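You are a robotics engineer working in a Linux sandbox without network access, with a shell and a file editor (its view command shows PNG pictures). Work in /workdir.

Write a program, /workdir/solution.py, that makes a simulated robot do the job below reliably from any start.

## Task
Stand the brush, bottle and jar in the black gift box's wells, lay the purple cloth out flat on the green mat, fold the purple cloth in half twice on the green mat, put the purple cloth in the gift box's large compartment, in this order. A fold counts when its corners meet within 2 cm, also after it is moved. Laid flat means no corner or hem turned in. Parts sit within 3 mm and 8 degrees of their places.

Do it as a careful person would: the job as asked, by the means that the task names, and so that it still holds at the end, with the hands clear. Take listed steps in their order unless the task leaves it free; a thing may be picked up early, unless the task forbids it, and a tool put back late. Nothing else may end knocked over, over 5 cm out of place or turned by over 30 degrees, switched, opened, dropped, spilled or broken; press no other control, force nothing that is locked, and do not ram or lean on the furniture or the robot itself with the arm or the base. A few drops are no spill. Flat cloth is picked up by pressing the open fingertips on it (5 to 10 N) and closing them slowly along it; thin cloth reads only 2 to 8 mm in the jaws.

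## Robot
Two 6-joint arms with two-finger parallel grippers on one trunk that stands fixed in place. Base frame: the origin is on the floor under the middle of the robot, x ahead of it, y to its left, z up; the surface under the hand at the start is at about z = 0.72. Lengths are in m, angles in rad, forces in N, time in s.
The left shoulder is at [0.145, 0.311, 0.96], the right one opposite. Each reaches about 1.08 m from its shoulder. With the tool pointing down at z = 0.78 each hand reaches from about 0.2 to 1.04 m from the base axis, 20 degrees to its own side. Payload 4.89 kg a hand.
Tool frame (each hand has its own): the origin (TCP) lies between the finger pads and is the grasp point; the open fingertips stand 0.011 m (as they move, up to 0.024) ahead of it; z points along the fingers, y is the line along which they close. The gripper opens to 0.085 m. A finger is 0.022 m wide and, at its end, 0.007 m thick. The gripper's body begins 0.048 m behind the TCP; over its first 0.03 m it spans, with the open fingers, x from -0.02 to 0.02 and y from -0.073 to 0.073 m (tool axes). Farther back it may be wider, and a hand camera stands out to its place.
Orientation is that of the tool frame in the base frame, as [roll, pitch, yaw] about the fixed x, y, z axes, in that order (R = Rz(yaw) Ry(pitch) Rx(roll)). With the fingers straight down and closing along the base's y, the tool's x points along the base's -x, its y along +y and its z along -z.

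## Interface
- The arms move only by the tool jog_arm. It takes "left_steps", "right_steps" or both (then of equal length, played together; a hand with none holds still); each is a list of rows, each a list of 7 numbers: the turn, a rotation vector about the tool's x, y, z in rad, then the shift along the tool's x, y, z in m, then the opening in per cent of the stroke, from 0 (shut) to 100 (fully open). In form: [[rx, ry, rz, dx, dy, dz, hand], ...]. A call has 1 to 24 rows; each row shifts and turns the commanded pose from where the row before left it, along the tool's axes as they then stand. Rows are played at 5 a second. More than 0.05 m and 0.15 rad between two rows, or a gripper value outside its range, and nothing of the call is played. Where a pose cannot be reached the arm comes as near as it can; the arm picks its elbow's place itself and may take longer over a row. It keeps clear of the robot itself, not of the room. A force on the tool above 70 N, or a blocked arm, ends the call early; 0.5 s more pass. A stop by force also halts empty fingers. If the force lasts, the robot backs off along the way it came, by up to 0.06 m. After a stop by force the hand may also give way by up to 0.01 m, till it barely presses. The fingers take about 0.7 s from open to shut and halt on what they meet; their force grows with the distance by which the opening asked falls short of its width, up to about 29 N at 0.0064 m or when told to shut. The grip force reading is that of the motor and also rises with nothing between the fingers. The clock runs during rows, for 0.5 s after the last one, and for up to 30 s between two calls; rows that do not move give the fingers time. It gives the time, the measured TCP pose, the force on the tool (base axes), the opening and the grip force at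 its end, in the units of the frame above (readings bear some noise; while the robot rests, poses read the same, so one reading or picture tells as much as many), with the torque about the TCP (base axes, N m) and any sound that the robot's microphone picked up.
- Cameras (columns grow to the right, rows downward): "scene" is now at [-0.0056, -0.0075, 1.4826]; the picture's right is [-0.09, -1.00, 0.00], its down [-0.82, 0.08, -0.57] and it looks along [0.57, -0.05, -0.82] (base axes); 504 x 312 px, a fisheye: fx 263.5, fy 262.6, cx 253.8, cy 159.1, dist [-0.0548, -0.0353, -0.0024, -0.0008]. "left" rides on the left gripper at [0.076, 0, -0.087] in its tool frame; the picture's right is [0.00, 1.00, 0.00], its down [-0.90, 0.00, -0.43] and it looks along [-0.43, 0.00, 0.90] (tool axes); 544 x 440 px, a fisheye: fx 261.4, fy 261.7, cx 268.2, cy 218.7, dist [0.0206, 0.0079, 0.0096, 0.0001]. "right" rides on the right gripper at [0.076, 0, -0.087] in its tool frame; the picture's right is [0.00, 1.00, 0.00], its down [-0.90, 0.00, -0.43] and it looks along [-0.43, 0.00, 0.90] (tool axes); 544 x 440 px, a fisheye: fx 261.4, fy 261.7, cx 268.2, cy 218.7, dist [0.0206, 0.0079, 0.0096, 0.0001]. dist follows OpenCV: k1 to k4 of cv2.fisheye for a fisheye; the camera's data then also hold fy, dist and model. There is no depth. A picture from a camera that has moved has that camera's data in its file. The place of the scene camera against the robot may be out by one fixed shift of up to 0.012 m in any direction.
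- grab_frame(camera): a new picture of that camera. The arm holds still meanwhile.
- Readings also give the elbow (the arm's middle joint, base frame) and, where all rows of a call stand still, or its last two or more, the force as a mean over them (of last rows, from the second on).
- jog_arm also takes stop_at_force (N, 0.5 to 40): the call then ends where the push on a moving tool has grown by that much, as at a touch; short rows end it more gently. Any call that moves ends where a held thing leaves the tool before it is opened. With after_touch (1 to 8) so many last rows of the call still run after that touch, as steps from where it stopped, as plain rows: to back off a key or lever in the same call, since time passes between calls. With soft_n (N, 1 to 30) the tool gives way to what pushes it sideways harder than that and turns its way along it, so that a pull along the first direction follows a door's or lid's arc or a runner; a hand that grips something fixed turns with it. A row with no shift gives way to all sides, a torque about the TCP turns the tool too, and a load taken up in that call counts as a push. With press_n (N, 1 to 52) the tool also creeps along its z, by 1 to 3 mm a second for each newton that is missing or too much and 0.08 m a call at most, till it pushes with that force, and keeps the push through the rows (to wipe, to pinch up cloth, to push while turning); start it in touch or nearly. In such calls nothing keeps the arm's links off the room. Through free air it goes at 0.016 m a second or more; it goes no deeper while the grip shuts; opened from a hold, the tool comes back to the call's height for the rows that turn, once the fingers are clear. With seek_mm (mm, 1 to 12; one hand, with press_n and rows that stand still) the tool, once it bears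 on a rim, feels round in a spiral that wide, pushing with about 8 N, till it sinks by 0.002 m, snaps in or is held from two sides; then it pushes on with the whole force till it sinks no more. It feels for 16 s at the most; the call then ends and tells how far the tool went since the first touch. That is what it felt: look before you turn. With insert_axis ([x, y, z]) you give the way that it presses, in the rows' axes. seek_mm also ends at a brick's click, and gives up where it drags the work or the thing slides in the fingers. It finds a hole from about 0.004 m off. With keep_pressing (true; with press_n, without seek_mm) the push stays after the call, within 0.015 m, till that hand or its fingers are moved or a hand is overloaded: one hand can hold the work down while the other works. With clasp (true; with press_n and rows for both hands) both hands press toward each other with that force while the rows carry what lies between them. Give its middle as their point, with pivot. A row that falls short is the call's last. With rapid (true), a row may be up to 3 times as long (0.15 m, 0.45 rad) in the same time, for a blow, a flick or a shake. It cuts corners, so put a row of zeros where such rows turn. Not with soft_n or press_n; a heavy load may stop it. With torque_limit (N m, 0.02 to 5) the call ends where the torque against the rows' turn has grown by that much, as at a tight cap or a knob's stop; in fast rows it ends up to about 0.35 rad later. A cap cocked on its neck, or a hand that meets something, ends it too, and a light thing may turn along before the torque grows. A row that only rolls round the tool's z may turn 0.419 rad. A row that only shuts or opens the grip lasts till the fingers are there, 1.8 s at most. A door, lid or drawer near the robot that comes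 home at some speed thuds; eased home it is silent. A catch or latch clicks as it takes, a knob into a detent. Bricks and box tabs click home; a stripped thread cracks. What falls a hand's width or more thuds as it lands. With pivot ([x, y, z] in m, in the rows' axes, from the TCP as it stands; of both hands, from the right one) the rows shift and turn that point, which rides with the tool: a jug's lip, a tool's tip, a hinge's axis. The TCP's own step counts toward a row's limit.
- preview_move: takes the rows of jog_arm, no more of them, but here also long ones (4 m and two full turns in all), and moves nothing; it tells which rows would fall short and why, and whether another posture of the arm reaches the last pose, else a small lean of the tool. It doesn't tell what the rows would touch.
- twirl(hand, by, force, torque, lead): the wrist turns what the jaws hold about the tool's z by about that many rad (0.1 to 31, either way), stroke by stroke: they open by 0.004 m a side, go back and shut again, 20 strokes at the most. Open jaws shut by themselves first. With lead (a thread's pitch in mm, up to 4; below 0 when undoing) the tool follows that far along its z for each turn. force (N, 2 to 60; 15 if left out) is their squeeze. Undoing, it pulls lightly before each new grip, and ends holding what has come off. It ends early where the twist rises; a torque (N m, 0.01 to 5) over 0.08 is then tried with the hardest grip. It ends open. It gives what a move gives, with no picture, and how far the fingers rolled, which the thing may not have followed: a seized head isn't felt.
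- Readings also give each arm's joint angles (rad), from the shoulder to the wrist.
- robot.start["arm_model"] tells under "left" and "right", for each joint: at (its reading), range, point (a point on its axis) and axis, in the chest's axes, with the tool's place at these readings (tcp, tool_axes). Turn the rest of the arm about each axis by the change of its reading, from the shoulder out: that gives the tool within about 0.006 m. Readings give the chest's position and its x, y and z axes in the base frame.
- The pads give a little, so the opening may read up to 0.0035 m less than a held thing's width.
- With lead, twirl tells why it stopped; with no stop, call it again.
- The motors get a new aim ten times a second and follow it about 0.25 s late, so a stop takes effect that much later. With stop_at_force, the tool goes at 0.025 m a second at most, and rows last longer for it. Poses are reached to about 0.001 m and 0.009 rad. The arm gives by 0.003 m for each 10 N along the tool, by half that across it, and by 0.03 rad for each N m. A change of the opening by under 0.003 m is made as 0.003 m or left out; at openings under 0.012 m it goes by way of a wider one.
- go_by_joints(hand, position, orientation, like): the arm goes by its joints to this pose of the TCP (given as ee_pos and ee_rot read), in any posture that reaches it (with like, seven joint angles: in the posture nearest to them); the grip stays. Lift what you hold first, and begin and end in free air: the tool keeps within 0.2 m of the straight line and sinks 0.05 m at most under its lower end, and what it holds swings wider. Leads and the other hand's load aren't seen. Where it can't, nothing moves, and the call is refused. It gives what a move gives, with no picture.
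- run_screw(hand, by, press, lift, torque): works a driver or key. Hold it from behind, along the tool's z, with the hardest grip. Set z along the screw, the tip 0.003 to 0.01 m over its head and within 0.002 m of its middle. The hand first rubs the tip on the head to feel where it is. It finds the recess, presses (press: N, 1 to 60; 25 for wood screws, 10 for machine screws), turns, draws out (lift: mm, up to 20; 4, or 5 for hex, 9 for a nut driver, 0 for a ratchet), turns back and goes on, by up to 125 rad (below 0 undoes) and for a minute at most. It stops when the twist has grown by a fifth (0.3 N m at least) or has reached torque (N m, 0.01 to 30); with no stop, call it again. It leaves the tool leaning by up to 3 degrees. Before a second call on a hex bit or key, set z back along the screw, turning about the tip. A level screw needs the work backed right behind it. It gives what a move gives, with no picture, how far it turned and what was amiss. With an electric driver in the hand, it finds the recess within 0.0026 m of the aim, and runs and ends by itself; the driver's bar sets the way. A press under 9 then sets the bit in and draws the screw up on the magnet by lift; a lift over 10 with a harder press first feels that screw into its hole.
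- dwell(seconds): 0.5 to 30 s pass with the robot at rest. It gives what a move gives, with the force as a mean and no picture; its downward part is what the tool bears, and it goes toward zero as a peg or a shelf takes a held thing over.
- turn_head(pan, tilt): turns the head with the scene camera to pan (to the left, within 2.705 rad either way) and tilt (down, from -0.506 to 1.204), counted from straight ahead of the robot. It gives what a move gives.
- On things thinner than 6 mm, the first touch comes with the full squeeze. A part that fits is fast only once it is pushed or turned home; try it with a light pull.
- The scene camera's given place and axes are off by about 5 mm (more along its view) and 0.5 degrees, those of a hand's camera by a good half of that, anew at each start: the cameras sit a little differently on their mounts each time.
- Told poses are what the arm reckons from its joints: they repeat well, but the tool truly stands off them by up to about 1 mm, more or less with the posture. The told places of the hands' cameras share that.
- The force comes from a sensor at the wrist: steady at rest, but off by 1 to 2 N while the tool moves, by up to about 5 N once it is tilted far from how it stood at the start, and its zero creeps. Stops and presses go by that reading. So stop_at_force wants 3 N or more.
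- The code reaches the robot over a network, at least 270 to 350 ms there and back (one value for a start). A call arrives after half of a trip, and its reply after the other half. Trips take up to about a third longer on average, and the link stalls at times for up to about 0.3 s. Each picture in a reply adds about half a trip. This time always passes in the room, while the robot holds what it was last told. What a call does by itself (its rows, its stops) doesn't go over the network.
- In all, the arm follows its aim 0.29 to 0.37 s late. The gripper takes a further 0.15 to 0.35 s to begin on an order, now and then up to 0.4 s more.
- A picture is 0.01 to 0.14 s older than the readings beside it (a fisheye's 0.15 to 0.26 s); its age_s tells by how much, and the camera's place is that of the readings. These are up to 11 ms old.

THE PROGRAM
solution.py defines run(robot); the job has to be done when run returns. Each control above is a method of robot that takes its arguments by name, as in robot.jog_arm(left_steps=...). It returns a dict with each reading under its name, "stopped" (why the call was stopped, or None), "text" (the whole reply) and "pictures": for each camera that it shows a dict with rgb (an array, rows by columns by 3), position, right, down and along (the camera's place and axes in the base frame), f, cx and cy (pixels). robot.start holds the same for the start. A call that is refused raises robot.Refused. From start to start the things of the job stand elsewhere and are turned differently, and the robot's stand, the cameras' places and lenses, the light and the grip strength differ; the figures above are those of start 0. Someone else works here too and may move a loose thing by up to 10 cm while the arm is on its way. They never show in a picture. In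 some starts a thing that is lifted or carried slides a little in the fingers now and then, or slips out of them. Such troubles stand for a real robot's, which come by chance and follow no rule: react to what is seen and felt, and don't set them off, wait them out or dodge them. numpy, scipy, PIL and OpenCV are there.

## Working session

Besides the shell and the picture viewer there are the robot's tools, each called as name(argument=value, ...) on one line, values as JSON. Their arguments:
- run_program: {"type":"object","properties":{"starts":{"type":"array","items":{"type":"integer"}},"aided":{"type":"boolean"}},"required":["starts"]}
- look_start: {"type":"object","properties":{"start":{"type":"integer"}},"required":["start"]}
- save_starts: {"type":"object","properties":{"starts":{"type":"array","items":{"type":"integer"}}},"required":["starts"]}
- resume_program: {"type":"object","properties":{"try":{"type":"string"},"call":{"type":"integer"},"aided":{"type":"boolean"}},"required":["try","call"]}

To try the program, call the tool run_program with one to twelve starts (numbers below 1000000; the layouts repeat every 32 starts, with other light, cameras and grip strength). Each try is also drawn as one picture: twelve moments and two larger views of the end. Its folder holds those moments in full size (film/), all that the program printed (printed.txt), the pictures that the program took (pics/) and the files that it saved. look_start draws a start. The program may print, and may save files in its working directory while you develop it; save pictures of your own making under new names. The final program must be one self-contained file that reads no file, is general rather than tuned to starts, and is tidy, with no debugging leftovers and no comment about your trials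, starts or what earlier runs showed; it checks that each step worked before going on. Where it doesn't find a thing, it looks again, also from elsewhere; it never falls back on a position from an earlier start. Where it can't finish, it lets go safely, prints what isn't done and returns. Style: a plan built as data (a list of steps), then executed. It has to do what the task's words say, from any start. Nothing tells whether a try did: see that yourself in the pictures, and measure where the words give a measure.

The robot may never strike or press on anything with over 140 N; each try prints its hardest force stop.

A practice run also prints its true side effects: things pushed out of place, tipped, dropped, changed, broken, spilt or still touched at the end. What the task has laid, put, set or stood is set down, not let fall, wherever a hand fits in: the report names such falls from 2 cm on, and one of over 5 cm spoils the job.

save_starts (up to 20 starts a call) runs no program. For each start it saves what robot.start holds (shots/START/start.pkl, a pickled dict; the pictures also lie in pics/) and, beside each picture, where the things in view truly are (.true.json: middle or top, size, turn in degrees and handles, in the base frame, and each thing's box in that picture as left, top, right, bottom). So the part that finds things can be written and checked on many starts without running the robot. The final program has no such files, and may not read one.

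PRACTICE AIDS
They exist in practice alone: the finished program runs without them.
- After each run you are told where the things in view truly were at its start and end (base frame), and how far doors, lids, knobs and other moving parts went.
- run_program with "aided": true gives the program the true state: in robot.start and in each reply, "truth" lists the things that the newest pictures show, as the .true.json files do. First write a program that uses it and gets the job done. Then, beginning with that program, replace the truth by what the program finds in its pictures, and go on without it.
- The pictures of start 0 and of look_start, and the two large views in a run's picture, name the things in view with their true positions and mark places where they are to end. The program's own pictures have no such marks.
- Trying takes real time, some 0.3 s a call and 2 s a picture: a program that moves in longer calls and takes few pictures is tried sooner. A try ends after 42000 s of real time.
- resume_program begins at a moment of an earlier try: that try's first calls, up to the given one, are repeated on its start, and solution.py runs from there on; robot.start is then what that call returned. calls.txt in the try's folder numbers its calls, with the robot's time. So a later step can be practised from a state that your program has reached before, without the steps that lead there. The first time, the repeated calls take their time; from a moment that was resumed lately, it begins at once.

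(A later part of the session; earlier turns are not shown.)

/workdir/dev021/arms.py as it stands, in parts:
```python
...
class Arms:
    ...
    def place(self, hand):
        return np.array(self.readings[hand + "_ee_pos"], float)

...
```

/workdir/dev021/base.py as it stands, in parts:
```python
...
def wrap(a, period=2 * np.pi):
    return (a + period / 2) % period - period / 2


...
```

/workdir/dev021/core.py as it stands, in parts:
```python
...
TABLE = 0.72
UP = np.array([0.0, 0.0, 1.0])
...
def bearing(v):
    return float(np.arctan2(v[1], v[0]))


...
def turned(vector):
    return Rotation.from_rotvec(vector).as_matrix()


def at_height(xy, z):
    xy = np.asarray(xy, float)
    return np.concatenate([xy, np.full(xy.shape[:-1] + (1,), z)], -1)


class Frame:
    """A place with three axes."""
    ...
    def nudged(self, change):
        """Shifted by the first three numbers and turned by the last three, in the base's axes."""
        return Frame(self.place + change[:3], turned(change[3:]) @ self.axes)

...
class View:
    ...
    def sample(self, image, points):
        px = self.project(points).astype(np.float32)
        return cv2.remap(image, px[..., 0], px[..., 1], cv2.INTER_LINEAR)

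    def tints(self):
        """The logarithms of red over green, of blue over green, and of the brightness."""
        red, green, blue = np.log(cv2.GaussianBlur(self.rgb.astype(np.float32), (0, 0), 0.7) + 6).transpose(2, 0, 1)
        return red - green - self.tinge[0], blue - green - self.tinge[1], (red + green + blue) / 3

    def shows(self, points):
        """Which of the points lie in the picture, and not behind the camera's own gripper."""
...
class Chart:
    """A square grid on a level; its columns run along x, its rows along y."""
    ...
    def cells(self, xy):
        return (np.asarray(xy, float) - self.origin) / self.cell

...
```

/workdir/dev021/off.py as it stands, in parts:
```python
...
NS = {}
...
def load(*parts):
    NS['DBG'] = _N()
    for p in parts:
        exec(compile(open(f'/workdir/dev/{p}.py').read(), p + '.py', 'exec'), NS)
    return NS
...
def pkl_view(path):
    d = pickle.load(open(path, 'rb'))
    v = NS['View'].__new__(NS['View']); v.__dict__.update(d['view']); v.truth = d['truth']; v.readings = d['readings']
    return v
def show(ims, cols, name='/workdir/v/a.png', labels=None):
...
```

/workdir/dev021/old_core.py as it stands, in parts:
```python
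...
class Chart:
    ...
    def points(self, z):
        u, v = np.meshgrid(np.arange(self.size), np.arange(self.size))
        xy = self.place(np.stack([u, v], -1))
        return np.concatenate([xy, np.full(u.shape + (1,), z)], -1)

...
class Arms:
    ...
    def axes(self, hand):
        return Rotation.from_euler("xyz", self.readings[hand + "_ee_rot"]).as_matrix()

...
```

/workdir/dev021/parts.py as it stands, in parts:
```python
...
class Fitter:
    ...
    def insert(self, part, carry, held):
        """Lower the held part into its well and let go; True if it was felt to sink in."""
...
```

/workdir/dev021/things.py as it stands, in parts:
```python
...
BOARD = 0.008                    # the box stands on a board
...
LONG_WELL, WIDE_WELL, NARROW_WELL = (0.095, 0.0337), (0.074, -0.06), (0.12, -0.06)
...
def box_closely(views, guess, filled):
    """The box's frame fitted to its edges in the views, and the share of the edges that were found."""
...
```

```bash
cd /workdir; python3 - <<'E'
import json,glob,numpy as np
for s in range(32):
    T={}
    for f in glob.glob(f'shots/{s}/pics/*.true.json')+glob.glob(f'shots/{s}/*.true.json'):
        j=json.load(open(f)); 
        for t in (j if isinstance(j,list) else j.get('things',j.get('truth',[]))): T[t['name']]=t
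    b,w,m=T.get('black gift box'),T.get('care set board'),T.get('green mat') or [v for k,v in T.items() if 'mat' in k][0]
    if not(b and w): print(s,list(T)); continue
    a=np.radians(b['yaw']); R=np.array([[np.cos(a),-np.sin(a)],[np.sin(a),np.cos(a)]])
    print(s,'board in box',((np.array(w['centre'][:2])-b['centre'][:2])@R*1000).round(),'yaw',w['yaw']-b['yaw'],w.get('size'),'box',b['centre'][:2],b['yaw'],'mat',m.get('centre',m.get('top'))[:2])
print(list(T))
E
grep -h " box [01]" runs/021_*/log.txt runs/020_*/log.txt | awk '{print $3}' | sort -n | uniq -c | tr '\n' ';'; for s in 34 70 72 75 76 79 81 84; do sed -n '/STEP see that/,$p' runs/021_start$s/log.txt | grep "box\|seated" | cut -c1-90 | head -4; done
```

```text
0 ['black gift box', 'velvet brush', 'cleaner bottle', 'purple cloth', 'green mat', "gift box's large compartment", 'paperback book', 'orange t-shirt']
1 ['black gift box', 'velvet brush', 'cleaner bottle', 'stylus gel jar', 'purple cloth', 'green mat', "gift box's large compartment", 'paperback book', 'orange t-shirt']
2 board in box [126.  82.] yaw 177.0 [0.31, 0.34, 0.008] box [0.751, 0.199] -89.0 mat [0.81, -0.31]
3 board in box [  0. -54.] yaw 0.0 [0.31, 0.34, 0.008] box [0.723, 0.077] 97.0 mat [0.76, -0.31]
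4 board in box [  1. -55.] yaw 0.0 [0.31, 0.34, 0.008] box [0.513, -0.368] -93.0 mat [0.44, 0.01]
5 board in box [ 71. -91.] yaw 93.0 [0.31, 0.34, 0.008] box [0.716, 0.2] -4.0 mat [0.76, -0.31]
6 ['black gift box', 'velvet brush', 'cleaner bottle', 'stylus gel jar', 'purple cloth', 'green mat', "gift box's large compartment", 'paperback book']
7 board in box [  0. -55.] yaw 0.0 [0.31, 0.34, 0.008] box [0.511, -0.369] -85.0 mat [0.44, 0.01]
8 ['black gift box', 'velvet brush', 'cleaner bottle', 'stylus gel jar', 'purple cloth', 'green mat', "gift box's large compartment", 'paperback book', 'orange t-shirt']
9 board in box [81. 78.] yaw -251.0 [0.31, 0.34, 0.008] box [0.562, -0.319] 156.0 mat [0.44, 0.01]
10 board in box [-3. 95.] yaw 177.0 [0.31, 0.34, 0.008] box [0.69, 0.172] -87.0 mat [0.76, -0.21]
11 board in box [31. 82.] yaw 195.0 [0.31, 0.34, 0.008] box [0.755, 0.155] -110.0 mat [0.81, -0.31]
12 board in box [ -1. -56.] yaw 0.0 [0.31, 0.34, 0.008] box [0.503, -0.361] -81.0 mat [0.44, 0.01]
13 board in box [59. 85.] yaw -252.0 [0.31, 0.34, 0.008] box [0.537, -0.314] 160.0 mat [0.44, 0.01]
14 board in box [128.  -1.] yaw 88.0 [0.31, 0.34, 0.008] box [0.574, -0.353] -175.0 mat [0.44, 0.01]
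15 board in box [ 64. -77.] yaw 4.0 [0.31, 0.34, 0.008] box [0.729, 0.055] 88.0 mat [0.81, -0.26]
16 ['black gift box', 'velvet brush', 'cleaner bottle', 'stylus gel jar', 'purple cloth', 'green mat', "gift box's large compartment", 'paperback book', 'orange t-shirt']
17 ['black gift box', 'velvet brush', 'cleaner bottle', 'stylus gel jar', 'purple cloth', 'green mat', "gift box's large compartment", 'paperback book', 'orange t-shirt']
18 board in box [ 70. -69.] yaw 0.0 [0.31, 0.34, 0.008] box [0.522, -0.355] -106.0 mat [0.44, 0.01]
19 ['black gift box', 'velvet brush', 'cleaner bottle', 'stylus gel jar', 'purple cloth', 'green mat', "gift box's large compartment", 'paperback book', 'orange t-shirt']
20 board in box [107. -85.] yaw 10.0 [0.31, 0.34, 0.008] box [0.675, 0.063] 89.0 mat [0.76, -0.21]
21 board in box [  0. -54.] yaw 0.0 [0.31, 0.34, 0.008] box [0.48, -0.365] -84.0 mat [0.44, 0.01]
22 board in box [-64. -64.] yaw 0.0 [0.31, 0.34, 0.008] box [0.693, 0.252] 88.0 mat [0.76, -0.21]
23 ['black gift box', 'velvet brush', 'cleaner bottle', 'stylus gel jar', 'purple cloth', 'green mat', "gift box's large compartment", 'paperback book', 'orange t-shirt']
24 ['black gift box', 'velvet brush', 'cleaner bottle', 'stylus gel jar', 'purple cloth', 'green mat', "gift box's large compartment", 'paperback book', 'orange t-shirt']
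25 board in box [109.  30.] yaw -194.0 [0.31, 0.34, 0.008] box [0.492, -0.672] 102.0 mat [0.44, -0.19]
26 board in box [  0. -54.] yaw 0.0 [0.31, 0.34, 0.008] box [0.693, 0.078] 94.0 mat [0.76, -0.31]
27 board in box [ 82. 107.] yaw 184.0 [0.31, 0.34, 0.008] box [0.686, 0.294] -100.0 mat [0.76, -0.21]
28 board in box [-89. -44.] yaw -5.0 [0.31, 0.34, 0.008] box [0.749, 0.114] 93.0 mat [0.81, -0.36]
29 board in box [19. 89.] yaw 176.0 [0.31, 0.34, 0.008] box [0.699, 0.13] -91.0 mat [0.76, -0.31]
30 board in box [  1. -55.] yaw 0.0 [0.31, 0.34, 0.008] box [0.716, 0.014] 83.0 mat [0.76, -0.36]
31 ['black gift box', 'velvet brush', 'cleaner bottle', 'stylus gel jar', 'purple cloth', 'green mat', "gift box's large compartment"]
['black gift box', 'velvet brush', 'cleaner bottle', 'stylus gel jar', 'purple cloth', 'green mat', "gift box's large compartment"]
     16 [;      1 [0.43;      1 [0.436;      1 [0.4398;      1 [0.44;      1 [0.442;      1 [0.446;      1 [0.45;      1 [0.59;     24 find;      3 0.11;      2 0.12;      1 0.13;      2 0.14;      1 0.15;      1 0.34;      1 0.37;      1 0.39;      1 0.44;      2 0.45;      1 0.46;      1 0.47;      1 0.48;      1 0.55;      2 0.58;      1 0.61;      1 0.62;      1 0.64;      1 0.68;      1 0.71;      2 0.72;      1 0.73;      2 0.76;      1 0.78;      1 0.79;      3 0.8;      2 0.81;      2 0.82;      4 0.83;      2 0.84;      2 0.85;      9 0.86;      3 0.87;      7 0.88;      9 0.89;      2 0.9;      8 0.91;      8 0.92;      7 0.93;      3 0.94;      8 0.95;      6 0.96;      7 0.97;      8 0.98;     13 0.99;     11 1.0; 785.8 box 0.89 [-0.9 -0.7 -0. ] -0.6 tilt 0.0
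 785.8 seated? brush 0.95 [-0.0086  0.2978 -1.2658] 0.1
 785.8   TRUE seat brush [96. 32.  8.] tilt 0 box [0.759, 0.214, 0.743] -90.0
 785.8 seated? bottle 0.85 [ 0.7804  0.1518 -0.4026] 0.0
1183.8 box 0.81 [-0.6  0.1 -0. ] 0.2 tilt 0.0
1183.8 seated? brush 0.95 [-0.2823  0.4064  1.3914] 0.0
1183.8   TRUE seat brush [95.6 33.9  8. ] tilt 0 box [0.566, -0.513, 0.743] 173.0
1183.8 seated? bottle 0.83 [-1.2883 -0.3015 -0.0293] 0.0
 963.9 box 0.88 [ 0.5  0.2 -0. ] -0.3 tilt 0.0
 963.9 seated? brush 0.96 [-0.0844  0.4077 -1.6998] 0.0
 963.9   TRUE seat brush [94.9 33.7  8. ] tilt 0 box [0.733, 0.214, 0.743] 86.0
 963.9 seated? bottle 0.83 [-1.0385  0.6139  0.2838] 0.0
1099.2 box 0.88 [ 0.9  1.8 -0. ] 0.2 tilt 0.0
1099.2 seated? brush 0.96 [ 0.5743  0.7059 -0.714 ] 0.4
1099.2   TRUE seat brush [94.9 34.9  8. ] tilt 0 box [0.76, 0.156, 0.743] -113.0
1099.2 seated? bottle 0.9 [-0.4693 -0.0433  0.2949] 0.0
 996.0 box 1.0 [ 0.4  0.7 -0. ] -0.4 tilt 0.0
 996.0 seated? brush 0.95 [ 0.2764  1.1984 -0.5011] 0.2
 996.0   TRUE seat brush [95.4 33.5  8. ] tilt 0 box [0.503, -0.362, 0.743] -81.0
 996.0 seated? bottle 0.89 [-0.817   0.1452  0.2237] 0.0
1231.2 box 0.86 [-0.6 -0.9 -0. ] 0.3 tilt 0.0
1231.2 seated? brush 0.97 [ 0.0505  0.2488 -1.3035] 0.3
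1231.2   TRUE seat brush [94.4 34.   8. ] tilt 0 box [0.729, 0.056, 0.743] 87.0
1231.2 seated? bottle 0.87 [-0.5135  0.9492  0.4039] 0.0
 910.2 box 0.89 [-0.1  0.2 -0. ] -0.5 tilt 0.0
 910.2 seated? brush 0.96 [-0.6285  0.5473 -1.4837] 0.4
 910.2   TRUE seat brush [95.  33.3  8. ] tilt 0 box [0.71, 0.088, 0.743] 96.0
 910.2 seated? bottle 0.86 [-0.969  -0.1975  0.3571] 0.0
 866.0 box 0.89 [ 0.1  0.4 -0. ] -0.3 tilt 0.0
 866.0 seated? brush 0.98 [-0.9831  0.6776 -1.2472] 0.1
 866.0   TRUE seat brush [94.9 34.3  8. ] tilt 0 box [0.677, 0.074, 0.743] 88.0
 866.0 seated? bottle 0.85 [-0.7733  0.8066  0.6372] 0.0
```

```bash
cd /workdir; grep -h "^ *[0-9.]* box [01]\.[0-9]* \[" runs/021_*/log.txt runs/020_*/log.txt | awk '$3<0.8' | sort -k3 -n | cut -c1-70 | tail -32; cat > t/bx.py <<'E'
import sys,time; sys.path.insert(0,'/workdir/dev')
from off import *
N=load('core','things','sheet'); globals().update(N)
for ids in ([119,120,121],):
    vs=[pkl_view(f'/workdir/runs/021_start69/d/v{n:03d}.pkl') for n in ids]
    t=vs[0].truth['black gift box']; true=Frame(np.array(t['centre'])-UP*0.015,turned(UP*np.radians(t['yaw'])))
    filled={LONG_WELL,WIDE_WELL,NARROW_WELL}
    for d in ([0,0,0],[.008,0,0],[.012,0,0],[.016,0,0],[-.016,0,0],[0,.016,0],[0,0,.1],[0,0,.17],[.01,.01,.1],[-.026,0,-.17]):
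        t0=time.time(); b,s=box_closely(vs,true.nudged(np.array([d[0],d[1],0,0,0,d[2]])),filled); print(d,round(s,2),((b.place-true.place)*1000).round(1),round(time.time()-t0,2))
E
python3 t/bx.py; python3 - <<'E'
import pickle,glob
for n in range(119,140):
    d=pickle.load(open(f'/workdir/runs/021_start69/d/v{n:03d}.pkl','rb')); print(n,d['readings']['t'],d['view']['cam'],d['view']['place'].round(2),end=' | ')
E
```

```text
1210.8 box 0.11 [-462.4  -26.8   -0. ] -95.9 tilt 0.0
1318.8 box 0.11 [-463.2  -25.7   -0. ] -95.3 tilt 0.0
1262.8 box 0.12 [-20.9  83.2  -0. ] -91.6 tilt 0.0
1279.1 box 0.12 [ 22.  196.3  -0. ] 179.4 tilt 0.0
1184.0 box 0.13 [ 25.3 196.4  -0. ] 179.2 tilt 0.0
1067.8 box 0.14 [-22.3  80.7  -0. ] -89.7 tilt 0.0
1167.6 box 0.14 [-20.7  85.5  -0. ] -91.9 tilt 0.0
1089.8 box 0.15 [ 24.5 195.2  -0. ] 179.3 tilt 0.0
 134.4 box 0.34 [-17.1   3.3  -0. ] -0.5 tilt 0.0
 136.6 box 0.37 [-16.9   1.5  -0. ] -0.4 tilt 0.0
 140.6 box 0.39 [-4.  17.8 -0. ] -0.3 tilt 0.0
1045.9 box 0.44 [-28.6  -0.8  -0. ] -0.2 tilt 0.0
 136.0 box 0.45 [-10.4   5.1  -0. ] 0.4 tilt 0.0
 223.0 box 0.45 [ 0.9 30.8 -0. ] 0.0 tilt 0.0
1147.0 box 0.46 [-28.6  -0.8  -0. ] -0.1 tilt 0.0
1241.2 box 0.47 [-28.5  -1.   -0. ] -0.1 tilt 0.0
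 140.4 box 0.48 [ -5.  -14.5  -0. ] 0.2 tilt 0.0
 168.7 box 0.55 [-0.4 -0.1 -0. ] 0.4 tilt 0.0
 876.1 box 0.58 [-30.1  -0.1  -0. ] -0.8 tilt 0.0
 966.0 box 0.58 [-29.7  -1.1  -0. ] -0.2 tilt 0.0
 978.8 box 0.61 [-29.6  -1.3  -0. ] 0.0 tilt 0.0
 715.3 box 0.62 [-1.1 -8.3 -0. ] -0.6 tilt 0.0
 187.9 box 0.64 [ 0.6 -0.2 -0. ] 0.2 tilt 0.0
 157.8 box 0.68 [-0.3  0.1 -0. ] -0.3 tilt 0.0
 384.9 box 0.71 [-1.5 -1.4 -0. ] -0.8 tilt 0.0
 225.6 box 0.72 [-0.3  0.4 -0. ] -0.6 tilt 0.0
 352.1 box 0.72 [-1.1 -1.2 -0. ] -0.8 tilt 0.0
 190.2 box 0.73 [ 0.2  0.7 -0. ] -0.4 tilt 0.0
 295.4 box 0.76 [-0.2  0.3 -0. ] 0.5 tilt 0.0
 963.7 box 0.76 [-1.1  3.2 -0. ] 0.5 tilt 0.0
 902.6 box 0.78 [-1.4  1.  -0. ] 0.2 tilt 0.0
 984.2 box 0.79 [-1.4  0.8 -0. ] 0.0 tilt 0.0
[0, 0, 0] 0.83 [1.1 1.  0. ] 0.03
[0.008, 0, 0] 0.83 [1.1 1.  0. ] 0.02
[0.012, 0, 0] 0.83 [1.1 1.  0. ] 0.02
[0.016, 0, 0] 0.54 [18.3  2.1  0. ] 0.02
[-0.016, 0, 0] 0.59 [-27.2  -1.    0. ] 0.03
[0, 0.016, 0] 0.34 [ 0.1 16.5  0. ] 0.03
[0, 0, 0.1] 0.85 [0.9 1.  0. ] 0.03
[0, 0, 0.17] 0.85 [0.7 1.  0. ] 0.02
[0.01, 0.01, 0.1] 0.83 [1.  1.1 0. ] 0.02
[-0.026, 0, -0.17] 0.59 [-30.   -0.4   0. ] 0.02
119 956.1 left [0.81 0.28 0.95] | 120 961.0 left [0.73 0.22 0.95] | 121 966.0 left [0.8  0.13 0.95] | 122 968.9 left [0.8  0.13 0.95] | 123 973.9 left [0.73 0.22 0.95] | 124 978.8 left [0.81 0.28 0.95] | 125 981.3 left [0.81 0.32 0.95] | 126 989.6 left [0.81 0.17 0.95] | 127 992.4 left [0.81 0.17 0.94] | 128 997.3 left [0.73 0.24 0.94] | 129 1002.3 left [0.81 0.32 0.94] | 130 1005.5 left [0.84 0.32 0.94] | 131 1010.4 left [0.76 0.25 0.94] | 132 1015.4 left [0.84 0.17 0.94] | 133 1036.0 left [0.81 0.28 0.95] | 134 1041.0 left [0.73 0.22 0.95] | 135 1045.9 left [0.8  0.13 0.95] | 136 1051.8 left [0.64 0.21 1.18] | 137 1057.8 left [0.72 0.12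 0.95] | 138 1062.9 left [0.66 0.21 0.95] | 139 1067.8 left [0.74 0.27 0.95] | 
```

```bash
cd /workdir; cat > t/bd.py <<'E'
import sys,time; sys.path.insert(0,'/workdir/dev')
from off import *
N=load('core','things','sheet'); globals().update(N)
exec('''
def board_roughly(views, near):
    """Where the pale wooden border of the board fits best."""
    chart = Chart(near, 0.42, 0.005, TABLE + BOARD)
    wood = []
    for view in views:
        red, blue, _ = view.tints()
        wood.append(view.shows(chart.points) * view.sample(np.clip(red - blue + 0.3, 0, 0.3) * (red > -0.15), chart.points))
    wood, best = np.max(wood, 0).astype(np.float32), (-np.inf, None)
    around = Chart((0, 0), 0.2525, chart.cell).points[..., :2] + chart.cell / 2
    for yaw in np.radians(np.arange(0, 180, 3)):
        beyond = (np.abs(around @ turned(UP * yaw)[:2, :2]) - BOARD_SIZE / 2).max(-1)
        pattern = np.select([beyond > 0.02, beyond > 0, beyond > -0.02], [0.0, -1.0, 1.0], 0.1).astype(np.float32)
        _, score, _, cell = cv2.minMaxLoc(cv2.matchTemplate(wood, pattern, cv2.TM_CCORR))
        if score > best[0]:
            best = (score, Frame(at_height(chart.place(np.add(cell, len(pattern) // 2)), TABLE), turned(UP * yaw)))
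    return best[1], wood, chart
''',NS); NS['BOARD_SIZE']=np.array([.31,.34])
ims=[];labs=[]
for r in sorted(glob.glob('/workdir/runs/02[01]_*')):
    vs=[pkl_view(f'{r}/d/v{n:03d}.pkl') for n in (1,2,3)]
    T=pkl_view(sorted(glob.glob(r+'/d/v0[23]*.pkl'))[5]).truth
    b,w=T['black gift box'],T.get('care set board')
    f,wood,ch=NS['board_roughly'](vs,np.array(b['centre']))
    print(r[-11:], w and (((f.place-w['centre'])[:2]*1000).round(), round(np.degrees(wrap(bearing(f.axes[:,0])-np.radians(w['yaw']),np.pi/2)))))
    im=vs[2].sample(vs[2].rgb,ch.points).copy()
    cv2.polylines(im,[ch.cells(f(at_height(np.array([(1,1),(-1,1),(-1,-1),(1,-1)])*[.155,.17],0))[:,:2]).round().astype(np.int32)],True,(255,0,0))
    ims+=[im,wood*800]; labs+=[r[-2:],'']
show(ims,10,labels=labs)
E
python3 t/bd.py
```

```text
020_start33 (array([-28.,  -1.]), 0)
020_start34 (array([-14.,   0.]), 2)
020_start35 (array([-9., 13.]), -1)
020_start36 (array([ 0., 13.]), 3)
020_start39 (array([ 5., 10.]), -5)
020_start42 (array([-0.,  7.]), 0)
020_start45 (array([-5.,  0.]), 2)
020_start48 (array([-20.,  -2.]), -1)
020_start50 (array([ 1., -7.]), -2)
020_start51 (array([-11.,   4.]), 0)
020_start57 (array([12., -0.]), 2)
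020_start63 (array([-9.,  5.]), 3)
021_start34 (array([-14.,   0.]), 2)
021_start64 (array([-10.,  10.]), 0)
021_start69 (array([1., 1.]), 1)
021_start70 (array([-4., 10.]), 2)
021_start72 (array([-15., -16.]), 4)
021_start73 (array([-9., 13.]), 2)
021_start75 (array([-7., -8.]), 5)
021_start76 (array([0., 9.]), 0)
021_start78 (array([ 3., -5.]), -3)
021_start79 (array([11., 14.]), -2)
021_start81 (array([-10.,   3.]), -1)
021_start84 (array([3., 5.]), -9)
(840, 1680, 3)
```

View /workdir/v/a.png

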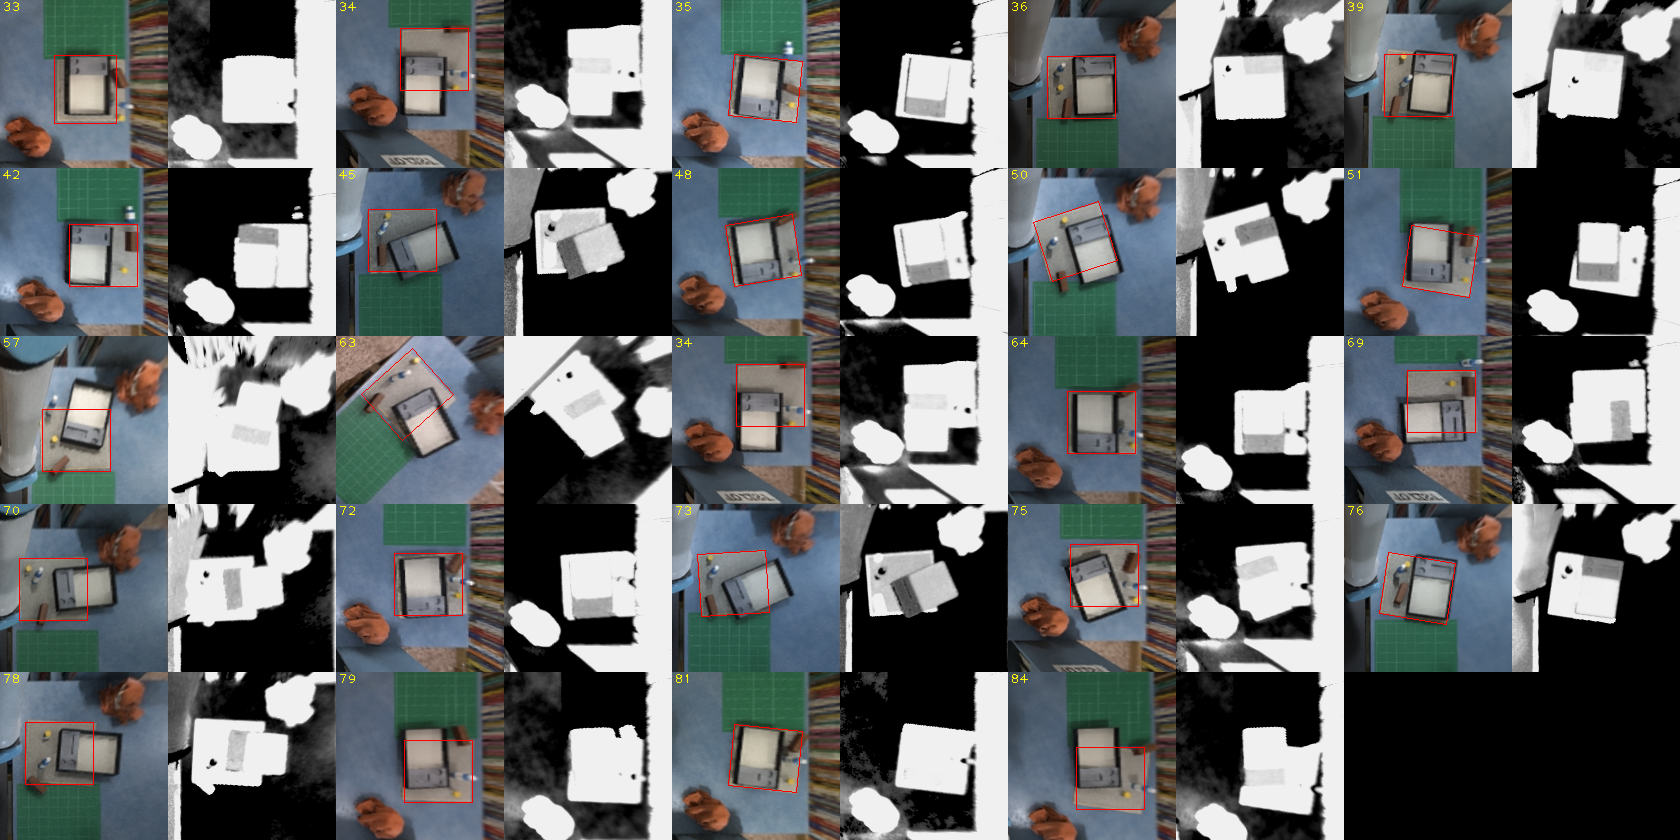

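```bash
cd /workdir; for s in 69 70 79; do echo == $s; cut -c1-200 runs/021_start$s/log.txt | sed -n '/STEP stand the brush/,/STEP stand the bottle/p' | grep "carry\|down\|TROUBLE\|stopped\|measure\|gripped"; done; echo; cut -c1-260 runs/021_start79/log.txt | sed -n '/flat v/,$p' | grep -v "^left_\|^right_" | head -24
```

```text
== 69
 122.6 measure brush 0.97 [0.3 0.7 0.4] 1 0
 122.6 carry brush True 0.5 left [ 0.8974  0.0317  0.7656 -1.5924 -0.0052 -0.2433] [0.817  0.2189 0.7732 1.501  0.0174 0.2494] 0.054000000000000006
 145.6 down [ 0.2231  0.2    14.7763] [-0.4, 1.0, 1.9]
 145.6 TROUBLE the fingers met something on the way to the brush
 158.0 measure brush 0.97 [ 0.9  0.7 -0.2] 2 0
 170.9 measure brush 0.97 [ 1.2  1.1 -1. ] 2 0
 170.9 carry brush True 0.46 left [ 0.8832  0.0052  0.7642 -1.6011 -0.0075 -0.2462] [0.8143 0.2245 0.7732 1.5077 0.0158 0.2495] 0.054000000000000006
 201.0 down [ 0.3325 -0.0551  0.0102] [0.6, 1.5, 0.8]
 203.2 gripped 0.0341 37.5 [-0.0461  0.3341  0.0011]
 223.8 stopped stopped in row 3 (left hand): it sank and bears again, or is held from two sides; the commanded pose is now the measured one
stopped in row 3 (left hand): it sank and bears again, or is held from two sides; the commanded pose is now the measured one
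== 70
 122.2 measure brush 0.96 [ 0.1 -0.4  0.1] 0 0
 122.2 carry brush True 0.45 right [ 0.3558 -0.3771  0.7632 -1.3794 -0.1178 -0.0228] [ 0.45   -0.525   0.7712 -1.6406  0.      0.    ] 0.054000000000000006
 168.4 down [ 0.0562 -0.0474 -0.2932] [-0.4, -0.4, 0.0]
 170.8 gripped 0.034 22.6 [-0.0572  0.0809  0.2856]
 174.5 stopped stopped in row 7 (right hand): the held thing left the tool; the commanded pose is now the measured one
 174.5 TROUBLE it slipped from the fingers
 193.5 measure brush 0.95 [ 1.   0.3 -0.2] 2 0
 206.9 measure brush 0.97 [0.6 0.8 0.9] 1 0
 206.9 carry brush True 0.12 right [ 0.3798 -0.419   0.7649 -1.4612 -0.0067  0.0606] [ 0.4663 -0.5358  0.772  -1.6656  0.0076  0.0796] 0.054000000000000006
 236.0 down [0.1812 0.5331 0.2276] [0.1, -0.2, 0.4]
 238.4 gripped 0.034 21.8 [ 0.523   0.2384 -0.1961]
 240.9 stopped stopped in row 2 (right hand): the held thing left the tool; the commanded pose is now the measured one
 240.9 TROUBLE it slipped from the fingers
 259.3 measure brush 0.95 [0.7 0.2 1. ] 3 0
 259.3 carry brush False 1.91 left [ 0.3979 -0.415   0.7644  1.6601  0.2505 -0.0997] [ 0.2831  0.0114  0.756  -0.7854 -0.0566  0.0566] 0.042
 280.3 down [-0.0725  0.018   9.37  ] [-0.9, 0.7, 1.2]
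 280.3 TROUBLE the fingers met something on the way to the brush
 299.6 measure brush 0.95 [0.3 0.4 1.1] 4 0
 299.6 carry brush False 1.93 left [ 0.3981 -0.4158  0.7638 -1.4756  0.2441 -0.0307] [ 0.2826  0.0126  0.7552 -0.7854  0.      0.    ] 0.042
 323.2 down [-0.3804 -0.6114  9.7515] [0.0, 0.8, 2.2]
 323.2 TROUBLE the fingers met something on the way to the brush
 342.3 measure brush 0.95 [0.3 0.5 1.6] 4 0
 342.3 carry brush False 2.59 left [ 0.3968 -0.4076  0.7664  1.6116  0.2701 -0.4815] [ 0.287   0.0056  0.7577 -0.7854 -0.3182  0.3182] 0.042
 359.6 down [-0.3239  0.3445  1.312 ] [0.0, 0.4, 2.2]
 362.3 gripped 0.0364 22.8 [ 0.3167 -0.0332 -1.3578]
 393.9 measure brush 0.96 [ 0.6  0.1 -1.1] 1 0
 393.9 carry brush True -0.03 right [ 0.2818  0.0118  0.7541 -0.7958 -0.0117  0.012 ] [ 0.4659 -0.5347  0.7712 -1.6665  0.      0.    ] 0.054000000000000006
 415.3 measure brush 0.96 [ 0.1  0.5 -0.6] 2 0
 449.8 down [ 0.4515  0.3641 -0.1414] [0.0, -0.5, 0.0]
 452.1 gripped 0.034 22.2 [-0.0622  0.577   0.1402]
== 79
 125.9 measure brush 0.96 [-0.1 -0.3 -0.7] 7 7
 125.9 carry brush True 0.19 right [ 0.9081 -0.0569  0.7609  1.3697  0.04    0.1961] [ 0.7042  0.1541  0.772  -0.1047  0.0796 -0.0084] 0.054000000000000006
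 151.8 down [ 0.2573 -0.4004 10.6676] [-1.1, 0.3, 1.3]
 151.8 TROUBLE the fingers met something on the way to the brush
 164.4 measure brush 0.92 [0.2 0.3 0.6] 1 0
 177.7 measure brush 0.92 [ 0.4 -0.   0.2] 1 0
 177.7 carry brush True -0.02 right [ 0.8712 -0.0963  0.7553 -1.7838  0.0034  0.0159] [ 0.6993  0.1514  0.7712 -0.0474  0.      0.    ] 0.054000000000000006
 203.4 down [0.7793 0.244  0.1569] [-0.4, 0.1, 0.2]
 205.6 gripped 0.034 31.9 [ 0.4057  0.7101 -0.1503]
 230.2 stopped stopped in row 16 (right hand): the held thing left the tool; the commanded pose is now the measured one
 230.2 TROUBLE it slipped from the fingers
 252.3 measure brush 0.0 None None 0
 286.6 measure brush 0.94 [-1.1 -0.4  0.9] 2 0
 286.6 carry brush True -0.23 left [0.7186 0.1444 0.782  0.8254 0.0139 0.0151] [ 0.6994  0.1523  0.7712 -0.0453  0.      0.    ] 0.054000000000000006
 311.4 down [0.1474 0.0428 0.1787] [-0.1, 0.0, 0.2]
 313.6 gripped 0.034 31.7 [-0.1351 -0.0793 -0.1759]
 317.7 stopped stopped in row 10 (left hand): the held thing left the tool; the commanded pose is now the measured one
 317.7 TROUBLE it slipped from the fingers
 338.0 measure brush 0.94 [-1.  -0.3  1.3] 1 0
 338.0 carry brush True -0.68 left [ 0.6981  0.1517  0.7725 -0.042  -0.0069  0.0003] [ 0.6987  0.1517  0.7712 -0.0485  0.     -0.    ] 0.054000000000000006
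 364.5 down [-0.1235 -0.1265  0.4405] [-0.2, -0.1, 0.1]
 367.1 gripped 0.034 30.9 [ 0.1211 -0.1315 -0.4397]

 809.2 flat v 103 open 0.96 top 11 sides [292 285 286 287] dg [406 407] [[114, 124, 2], [-177, 107, 6], [-159, -177, 1], [127, -163, 4]]
 809.2      seen 0.98 [283 280 290 287] gaps [5 3 2 4] [5 3 2 4] flaw 6.2
 809.2      take fold 0.052 (7, 0.026, 0.0045) 0.86
 829.5      press (7, 0.026, 0.0045) [('left', [-0.5, 0.8, 7.0], [0.04, 0.02, 0.01], 0.0033, 0.026), ('right', [-2.6, 0.0, 7.9], [-0.06, -0.16, -0.01], 0.0021, 0.026)]
 847.5      shut [('left', [0.3, 0.2, 0.8], 0.0041, 0.0024), ('right', [-0.5, 0.5, 0.6], 0.0029, 0.0024)]
 849.1      nip [('left', [0.06, 0.19, 0.01], 0.0024, 31.8), ('right', [0.06, 0.0, 0.0], 0.0024, 31.7)]
 849.1      pinched v 108 [0.0024, 0.0024] [[126, -143, -17], [111, 149, -12], [-138, 143, -17], [-129, -149, -14]]
 849.1      reaches [116. 136. 133. 128.]
 856.5      unpinch [('left', array([0.1, 0.5, 3.4]), np.float64(0.0042)), ('right', array([-1. ,  0.1,  1.1]), np.float64(0.0028))]
 859.0 TROUBLE the fingers did not catch the line of the fold
 859.0 STEP fold the purple cloth in half 1 real 3730
 866.5 flat v 109 open 0.93 top 12 sides [287 277 288 275] dg [400 397] [[108, 117, 3], [-178, 93, 6], [-157, -183, 1], [130, -157, 3]]
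 866.5      seen 0.96 [278 286 280 283] gaps [5 4 7 2] [5 4 7 2] flaw 15.5
 866.5 TROUBLE the purple cloth no longer lies flat on the mat
 866.5 STEP lay the purple cloth out flat on the green mat 0 real 3751
 869.0 rough v 110 open 0.93 top 12 sides [287 277 288 275] dg [400 397] [[108, 117, 3], [-178, 93, 6], [-157, -183, 1], [130, -157, 3]]
 869.0      seen 0.96 [278 286 281 283] gaps [4 4 8 2] [4 4 8 2] flaw 17.3
 869.0      iron 2 2 1.51
 885.6      unpinch [('right', array([-1.1,  0.1,  0.4]), np.float64(0.002)), ('left', array([-1.1, -1.1,  4.6]), np.float64(0.007))]
 896.5 rough v 111 open 0.96 top 10 sides [293 280 287 290] dg [410 404] [[140, 142, 2], [-152, 113, 6], [-130, -166, 1], [156, -148, 3]]
 896.5      seen 0.98 [280 283 289 288] gaps [5 3 3 2] [5 3 3 2] flaw 9.5
 896.5      iron 2 0 0.33
 912.9      unpinch [('left', array([0. , 0.5, 1.1]), np.float64(0.0025)), ('right', array([0.6, 0.3, 5.3]), np.float64(0.0022))]
 923.5 rough v 112 open 0.99 top 8 sides [294 296 295 288] dg [416 414] [[124, 144, 2], [-169, 123, 6], [-146, -172, 1], [148, -143, 5]]
```

```bash
cd /workdir; cat t/mock.py dev/mk.sh
```

```text
"""dry run of the cloth steps on a kinematic stand-in (no physics)"""
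import sys, os, pickle, json, glob
import numpy as np
sys.path.insert(0,'/workdir/t')
os.makedirs('/tmp/mock_start4',exist_ok=True); os.chdir('/tmp/mock_start4')
src=open('/workdir/solution.py').read(); exec(compile(src,'solution.py','exec'),globals())
def truth_of(s):
    T={}
    for f in glob.glob(f'/workdir/shots/{s}/pics/*.true.json'):
        j=json.load(open(f))
        for t in (j if isinstance(j,list) else j['things']): T[t['name']]=t
    return T
class Mock:
    class Refused(Exception): pass
    def __init__(s,n):
        s.start=pickle.load(open(f'/workdir/shots/{n}/start.pkl','rb')); s.r={k:v for k,v in s.start.items() if k!='pictures'}; s.worst=(9,); s.lean=0; s.short=0
    def reply(s,**k): return dict(s.r,text='',**k)
    def frame(s,h): return Frame(s.r[h+'_ee_pos'],Rotation.from_euler('xyz',s.r[h+'_ee_rot']).as_matrix())
    def jog_arm(s,**k):
        stopped=None; hands=[h for h in HANDS if h+'_steps' in k]
        for i in range(len(k[hands[0]+'_steps'])):
            for h in hands:
                row=np.array(k[h+'_steps'][i]); m=3 if k.get('rapid') else 1
                if length(row[:3])>0.15*m and not (length(row[:2])<1e-6 and abs(row[2])<0.419) or length(row[3:6])>0.05*m or not -1e-9<=row[6]<=100+1e-9: raise s.Refused(str(row))
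                old=s.frame(h); f=old*Frame(row[3:6],turned(row[:3])); op=row[6]*0.00085
                if 'stop_at_force' in k and (f(UP*fingertip(op))[2]<TABLE+0.001 or f.place[2]>0.95 and i>2): stopped='touch'
                s.r[h+'_ee_pos']=f.place; s.r[h+'_ee_rot']=Rotation.from_matrix(f.axes).as_euler('xyz')
                s.r[h+'_opening']=max(op,0.007); s.r[h+'_grasp_force']=20*(op==0)
                dy=wrap(pose_of(f)[3]-pose_of(old)[3]-s.arms.posture(h,pose_of(f))[0]+s.arms.posture(h,pose_of(old))[0])
                j=list(s.r[h+'_joint angles']); j[6]+=dy*(1 if h=='left' else -1); s.r[h+'_joint angles']=j
                if os.environ.get('X') and (length(pose_of(f)[4:])>0.8 or s.arms.stretch(h,pose_of(f))>0.012): print(h,pose_of(f).round(2),round(s.arms.stretch(h,pose_of(f)),3),[x.name for x in traceback.extract_stack()[-8:-3]])
                s.lean=max(s.lean,length(pose_of(f)[4:])); s.short=max(s.short,s.arms.stretch(h,pose_of(f)))
            a=s.arms.apart({h:pose_of(s.frame(h)) for h in HANDS}); s.worst=min(s.worst,(round(a,3),traceback.extract_stack()[-5].name,traceback.extract_stack()[-6].name))
            if a<0 and os.environ.get('W'): print(round(a,3),traceback.extract_stack()[-5].name,traceback.extract_stack()[-6].name,[pose_of(s.frame(h)).round(2).tolist() for h in HANDS])
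            s.r['t']+=0.2
            if stopped: break
        s.r['t']+=1
        return s.reply(stopped=stopped)
    def grab_frame(s,camera): return s.reply(pictures=s.start['pictures'],stopped=None)
    def turn_head(s,**k): return s.reply(stopped=None)
def poly(c,pts,room): 
    P=np.array([c+room.out*a+room.left*b for a,b in pts]); return Outline(np.vstack([np.linspace(a,b,40,endpoint=False) for a,b in zip(P,np.roll(P,-1,0))]),False)
def setup(n):
    T=truth_of(n); r=Mock(n); room=Workplace(r); r.arms=room.arms; b=T['black gift box']; DBG.arms=room.arms; DBG.truth=T
    room.box=Frame(np.array(b['centre'])-UP*0.015,turned(UP*np.radians(b['yaw']))); room.mat=np.array(T['green mat']['top'][:2])
    room.to_box=max([heading(np.radians(T['green mat']['yaw'])+k*np.pi/2) for k in range(4)],key=lambda w:w@(room.box.place[:2]-room.mat))
    room.out=max(leftward(room.to_box),-leftward(room.to_box),key=lambda w:w[0]); room.left=leftward(room.out)
    room.box_hand='left' if room.to_box@room.left>0 else 'right'; room.middle=0.55-room.mat@room.out
    return T,r,room
if __name__=='__main__':
  for n in map(int,sys.argv[1:]):
    T,r,room=setup(n); H=Pincher(room); S=Spreader(H); F=Folder(H); V['cap']=1e9; t0=time.time()
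    for p in PARTS: room.parts[p.name]=Fitter(room).seat(p)
    h=SIDE/2; sq=[(h,h),(-h,h),(-h,-h),(h,-h)]; sg=1 if room.box_hand=='left' else -1
    script=[lambda xy:poly(np.array(T['purple cloth']['centre'][:2]),[(0.1,0),(0,0.06),(-0.07,0),(0,-0.08)],room)]*2+[
      lambda xy:poly(xy,[(0,-0.3*sg),(0.06,-0.05*sg),(0,0.03*sg),(-0.06,-0.05*sg)],room),
      lambda xy:poly(xy,[(-0.06,0),(0.14,-0.19),(0.14,0.19)],room),
      lambda xy:poly(xy,[(h,0.1),(-h,0.1),(-h,-0.1),(h,-0.1)],room),
      lambda xy:poly(xy,[(0.1,h),(-0.13,h),(-0.13,-h),(0.1,-h)],room),
      ] if os.environ.get('FULL') else [lambda xy:poly(S.work_spot(),sq,room)]*2
    def rect(xy,lead,a,b):
        P=np.array([xy+lead*a*i+leftward(lead)*b*j for i,j in ((1,1),(-1,1),(-1,-1),(1,-1))]); return Outline(np.vstack([np.linspace(p,q,40,endpoint=False) for p,q in zip(P,np.roll(P,-1,0))]),False)
    def cloth_outline(views,near,*a,**k):
        xy=np.array(near[:2])
        if len(F.folds)==2: return rect(xy,F.folds[1],h/2,h/2)
        if len(F.folds)==1: return rect(xy,F.folds[0],h/2,h)
        return script.pop(0)(xy) if script else poly(xy,sq,room)
    marks=[]
    def log(*a):
        if a[0]=='TROUBLE': print('   ',n,a[1],[f.name for f in traceback.extract_tb(a[1].__traceback__)])
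        elif os.environ.get('L') and isinstance(a[0],str) and a[0].strip() in ('laying','slide','iron','take fold','stowing','stow hand','pat'):
            with np.printoptions(precision=2,suppress=True): print(*a)
    DBG.log=log
    def mark(t): marks.append('%s %.3f %.2f'%(t,r.worst[0],r.lean)); r.worst=(9,); r.lean=0
    st=Pincher.still_there; Pincher.still_there=lambda s,*a: st(s,*a) or True; room.find_box=lambda h:None; hr=F.hem_reaches; F.hem_reaches=lambda h:(hr(h),[0.13])[1]
    try:
        V.update(variant(n)); V["cap"]=1e9; S.lay_flat(0); o=H.find(); mark('flat')
        for i in range(4): o.faults[:]=np.eye(4)[i]*0.01+0.005; S.iron(o); o=H.find()
        mark('iron'); F.fold_once(0); mark('f1'); F.fold_again(0); mark('f2'); F.stow(0); mark('stow'); res='ok'
    except Trouble as t: res=str(t)+str([f.name for f in traceback.extract_tb(t.__traceback__)])
    except IndexError: res='script ran out'
    Pincher.still_there=st
    print(n,res,len(script),'t',round(r.r['t']),' | '.join(marks),'short',round(r.short,3),'work',S.work_spot().round(2),'mat',room.mat.round(2),S.mat_spot().round(2),round(time.time()-t0))
#!/bin/sh
cd /workdir && cat dev/core.py dev/dbg.py dev/things.py dev/sheet.py dev/arms.py dev/room.py dev/parts.py dev/pinch.py dev/cloth.py dev/fold.py dev/plan.py dev/$1.py > solution.py && python -m pyflakes solution.py 2>/dev/null | head; python -c "import ast;ast.parse(open('/workdir/solution.py').read())"
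```

```bash
cd /workdir; cat dev/e14.py | head -47; for d in runs/019_*; do echo "== $d $(head -1 $d/log.txt | cut -c8-220)"; sed -n '/FOLDED1/,$p' $d/log.txt | grep "pinched3\|carried3\|FOLDED2\|TROUBLE\|  lean" | tail -6| cut -c1-150; done
```

```text
ORDER = [0, 3, 4, 6, 9, 10, 16, 19, 20, 23, 25, 31]
K = ORDER.index(START) if START in ORDER else 0
ST = [("spine", 0.004, 0.052), ("spine", 0.014, 0.05), ("middle", 0.047, 0.055), ("corner", 0.014, 0.055), ("spine", 0.002, 0.044)]


def variant(k):
    return dict(heel=[0.0, 0.012, 0.025][k % 3], single=k // 3 % 2, cap=560, open1=[0.039, 0.043][k // 2 % 2], open2=[0.043, 0.047][k % 2], inset2=[0.024, 0.03][k // 6 % 2],
                lays=["ABCD", "BCDA", "CDAB", "DABC", "FGDB", "GFBD"][k % 6], sweep=[0.02, 0.045][k // 3 % 2], stow=[ST[k % 4], ST[(k + 1 + k // 4) % 5]])


V = variant(K)


def run(robot):
    room = Workplace(robot); DBG.arms = room.arms; DBG.note(robot.start); hands = Pincher(room); S = Spreader(hands); F = Folder(hands)

    def tried(step, count):
        for k in range(count):
            try:
                return step(k)
            except Trouble as t:
                DBG.log('TROUBLE', t); S.put_down()
                if isinstance(t, Stuck): room.park()
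        raise Trouble('gave up')
    tried(room.survey, 3); tried(room.calibrate, 3); tried(lambda k: room.find_box(room.box_hand), 2)
    for p in PARTS:
        t = DBG.truth.get(DBG.NAMES[p.name])
        if t: room.parts[p.name] = Frame(np.array(t['centre']) - UP * p.height / 2, turned(UP * np.radians(t['yaw'])))
    DBG.log('PARTS DONE real', time.time() - DBG.t0)
    for k in range(K, K + 60, 5):
        V.update(variant(k)); DBG.log(V)
        try:
            S.lay_flat(); DBG.log('FLAT')
            tried(F.fold_once, 4)
            tried(F.fold_again, 4)
            F.stow(0)
            if DBG.now() < V['cap'] + 220: F.stow(1)
        except Trouble as t:
            DBG.log('TROUBLE', t); S.put_down()
        except SystemExit:
            S.put_down(); break
        except Exception:
            DBG.log(traceback.format_exc()); print('crash'); break
        if DBG.now() > V['cap'] - 150: break
    DBG.log('real', time.time() - DBG.t0)
== runs/019_start0 mat [ 0.744 -0.254] out [ 1. -0.] box 0.7250361442565918 [0.714 0.131 0.728]
 541.2 TROUBLE the fingers did not catch the line of the fold
 586.8 TROUBLE the arms would get in each other's way
 653.6 TROUBLE the fingers did not catch the line of the fold
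 700.6 TROUBLE the arms would get in each other's way
 721.0 TROUBLE gave up
== runs/019_start10 mat [ 0.77  -0.196] out [ 1. -0.] box 0.7503708004951477 [0.7   0.164 0.728]
== runs/019_start16 mat [ 0.754 -0.388] out [ 1. -0.] box 0.7602309584617615 [ 0.719 -0.003  0.728]
== runs/019_start19 mat [ 0.802 -0.364] out [ 1. -0.] box 0.7223017811775208 [ 0.717 -0.044  0.728]
== runs/019_start20 mat [ 0.7489 -0.2116] out [0.9999 0.0123] box 0.7356390357017517 [0.6589 0.0534 0.728 ]
 696.7      pinched3 v 84 [0.0068] [[-98, 62, -14], [-90, 64, -14], [-57, 94, -14], [-101, 60, -14]]
 708.3      carried3 v 86 [0.0068] [[-87, 71, -12], [-88, 70, -13], [-40, 97, -13], [-91, 65, -10]]
 730.8 FOLDED2 60 [[-10, -5, 14], [-11, -6, 13], [36, 22, 13], [-14, -11, 16]]
 758.2      pinched3 v 92 [0.0109] [[-71, 63, -14], [-74, 61, -15], [-6, 87, 1], [-75, 56, -12]]
 767.8      carried3 v 94 [0.0109] [[-56, 71, -14], [-90, 53, -14], [0, 89, 8], [-63, 61, -12]]
 783.8 FOLDED2 104 [[-5, 1, 13], [-39, -16, 13], [57, 23, 13], [-13, -8, 14]]
== runs/019_start23 mat [ 0.772 -0.41 ] out [ 1. -0.] box 0.7221969962120056 [ 0.737 -0.055  0.728]
 684.6 TROUBLE the fingers did not catch the line of the fold
 736.6 TROUBLE the fingers did not catch the line of the fold
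 787.2 TROUBLE the fingers did not catch the line of the fold
 802.1 TROUBLE there is no room to pinch the purple cloth
 802.1 TROUBLE gave up
== runs/019_start25 mat [ 0.43  -0.182] out [1. 0.] box 0.708692193031311 [ 0.48  -0.647  0.728]
== runs/019_start3 mat [ 0.776 -0.304] out [ 1. -0.] box 0.7293581366539001 [0.731 0.081 0.728]
 679.1        lean [array([ 0.  , -0.16]), array([0.  , 0.15])] [np.float64(0.0069), np.float64(0.0075)] [2.4, 2.1]
 688.0        lean [array([ 0.  , -0.15]), array([-0.  ,  0.15])] [np.float64(0.0083), np.float64(0.0088)] [1.5, 2.6]
 704.7 FOLDED2 27 [[-2, -16, 2], [9, 9, 1], [-2, 7, 3], [-5, 0, 4]]
 751.1      pinched3 v 92 [0.008] [[-78, -88, -14], [-72, -61, -14], [-84, -65, -13], [-86, -72, -11]]
 762.4      carried3 v 94 [0.008] [[-97, -21, 5], [-74, -21, -8], [-202, 12, -6], [-188, -12, -9]]
 785.2 FOLDED2 128 [[48, -17, 26], [54, -20, 22], [-60, 36, 21], [-42, 1, 12]]
== runs/019_start31 mat [0.582 0.046] out [0.7071 0.7071] box 0.7085623145103455 [ 0.892 -0.109  0.728]
 554.5      pinched3 v 67 [0.0031] [[-142, 13, -16], [-128, 7, -2], [-138, -11, -12], [-140, -13, -16]]
 570.2      carried3 v 69 [0.0027] [[-152, 27, -3], [-124, -7, 1], [-139, -11, -9], [-141, 3, -12]]
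 587.8 FOLDED2 43 [[6, 26, 23], [5, -17, 27], [-9, -10, 18], [-1, 1, 15]]
 614.5      pinched3 v 75 [0.0061] [[-93, 85, -4], [-92, 44, 0], [-108, 51, -10], [-100, 60, -12]]
 625.0      carried3 v 77 [0.0051] [[-93, 85, -12], [-92, 21, -1], [-106, 44, -7], [-97, 63, -11]]
 643.7 FOLDED2 65 [[3, 32, 15], [6, -32, 26], [-8, -9, 20], [-1, 10, 16]]
== runs/019_start4 mat [0.4362 0.0158] out [ 0.9999 -0.0128] box 0.7568409442901611 [ 0.5062 -0.3542  0.728 ]
 662.2        lean [array([0.  , 0.15]), array([ 0.01, -0.15])] [np.float64(0.0079), np.float64(0.009)] [1.5, 0.6]
 678.8 FOLDED2 84 [[-19, -33, 8], [-19, -32, 6], [15, 25, 1], [23, 40, 5]]
 734.6      pinched3 v 90 [0.0035] [[-74, -10, -13], [-95, 8, -3], [-67, 66, -15], [-60, 66, -12]]
 744.7      carried3 v 92 [0.0035] [[-29, 12, -13], [-5, 29, -16], [-12, 5, -16], [-50, 46, -16]]
 762.3 FOLDED2 71 [[-5, -16, 19], [24, 7, 13], [19, -17, 13], [-37, 27, 13]]
 771.4 TROUBLE there is no room to pinch the purple cloth
== runs/019_start6 mat [ 0.444 -0.086] out [1. 0.] box 0.7799376845359802 [ 0.564 -0.496  0.728]
== runs/019_start9 mat [0.438 0.016] out [1. 0.] box 0.7228391766548157 [ 0.558 -0.304  0.728]
 680.8        lean [array([0.  , 0.16]), array([-0.  , -0.15])] [np.float64(0.0097), np.float64(0.0114)] [1.7, 2.5]
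 690.0        lean [array([0.01, 0.16]), array([-0.01, -0.15])] [np.float64(0.0097), np.float64(0.0111)] [2.7, 6.6]
 707.9 FOLDED2 13 [[-5, 3, 4], [3, -1, 10], [7, 1, 3], [-5, -3, 3]]
 753.0      pinched3 v 74 [0.0077] [[-104, 70, -12], [-87, 68, -6], [-93, 71, -14], [-105, 65, -14]]
 767.3      carried3 v 76 [0.0072] [[-103, 71, -6], [-88, 62, -2], [-101, 74, -9], [-101, 72, -7]]
 784.2 FOLDED2 20 [[-5, 1, 21], [12, -8, 24], [-3, 4, 18], [-3, 2, 19]]
```

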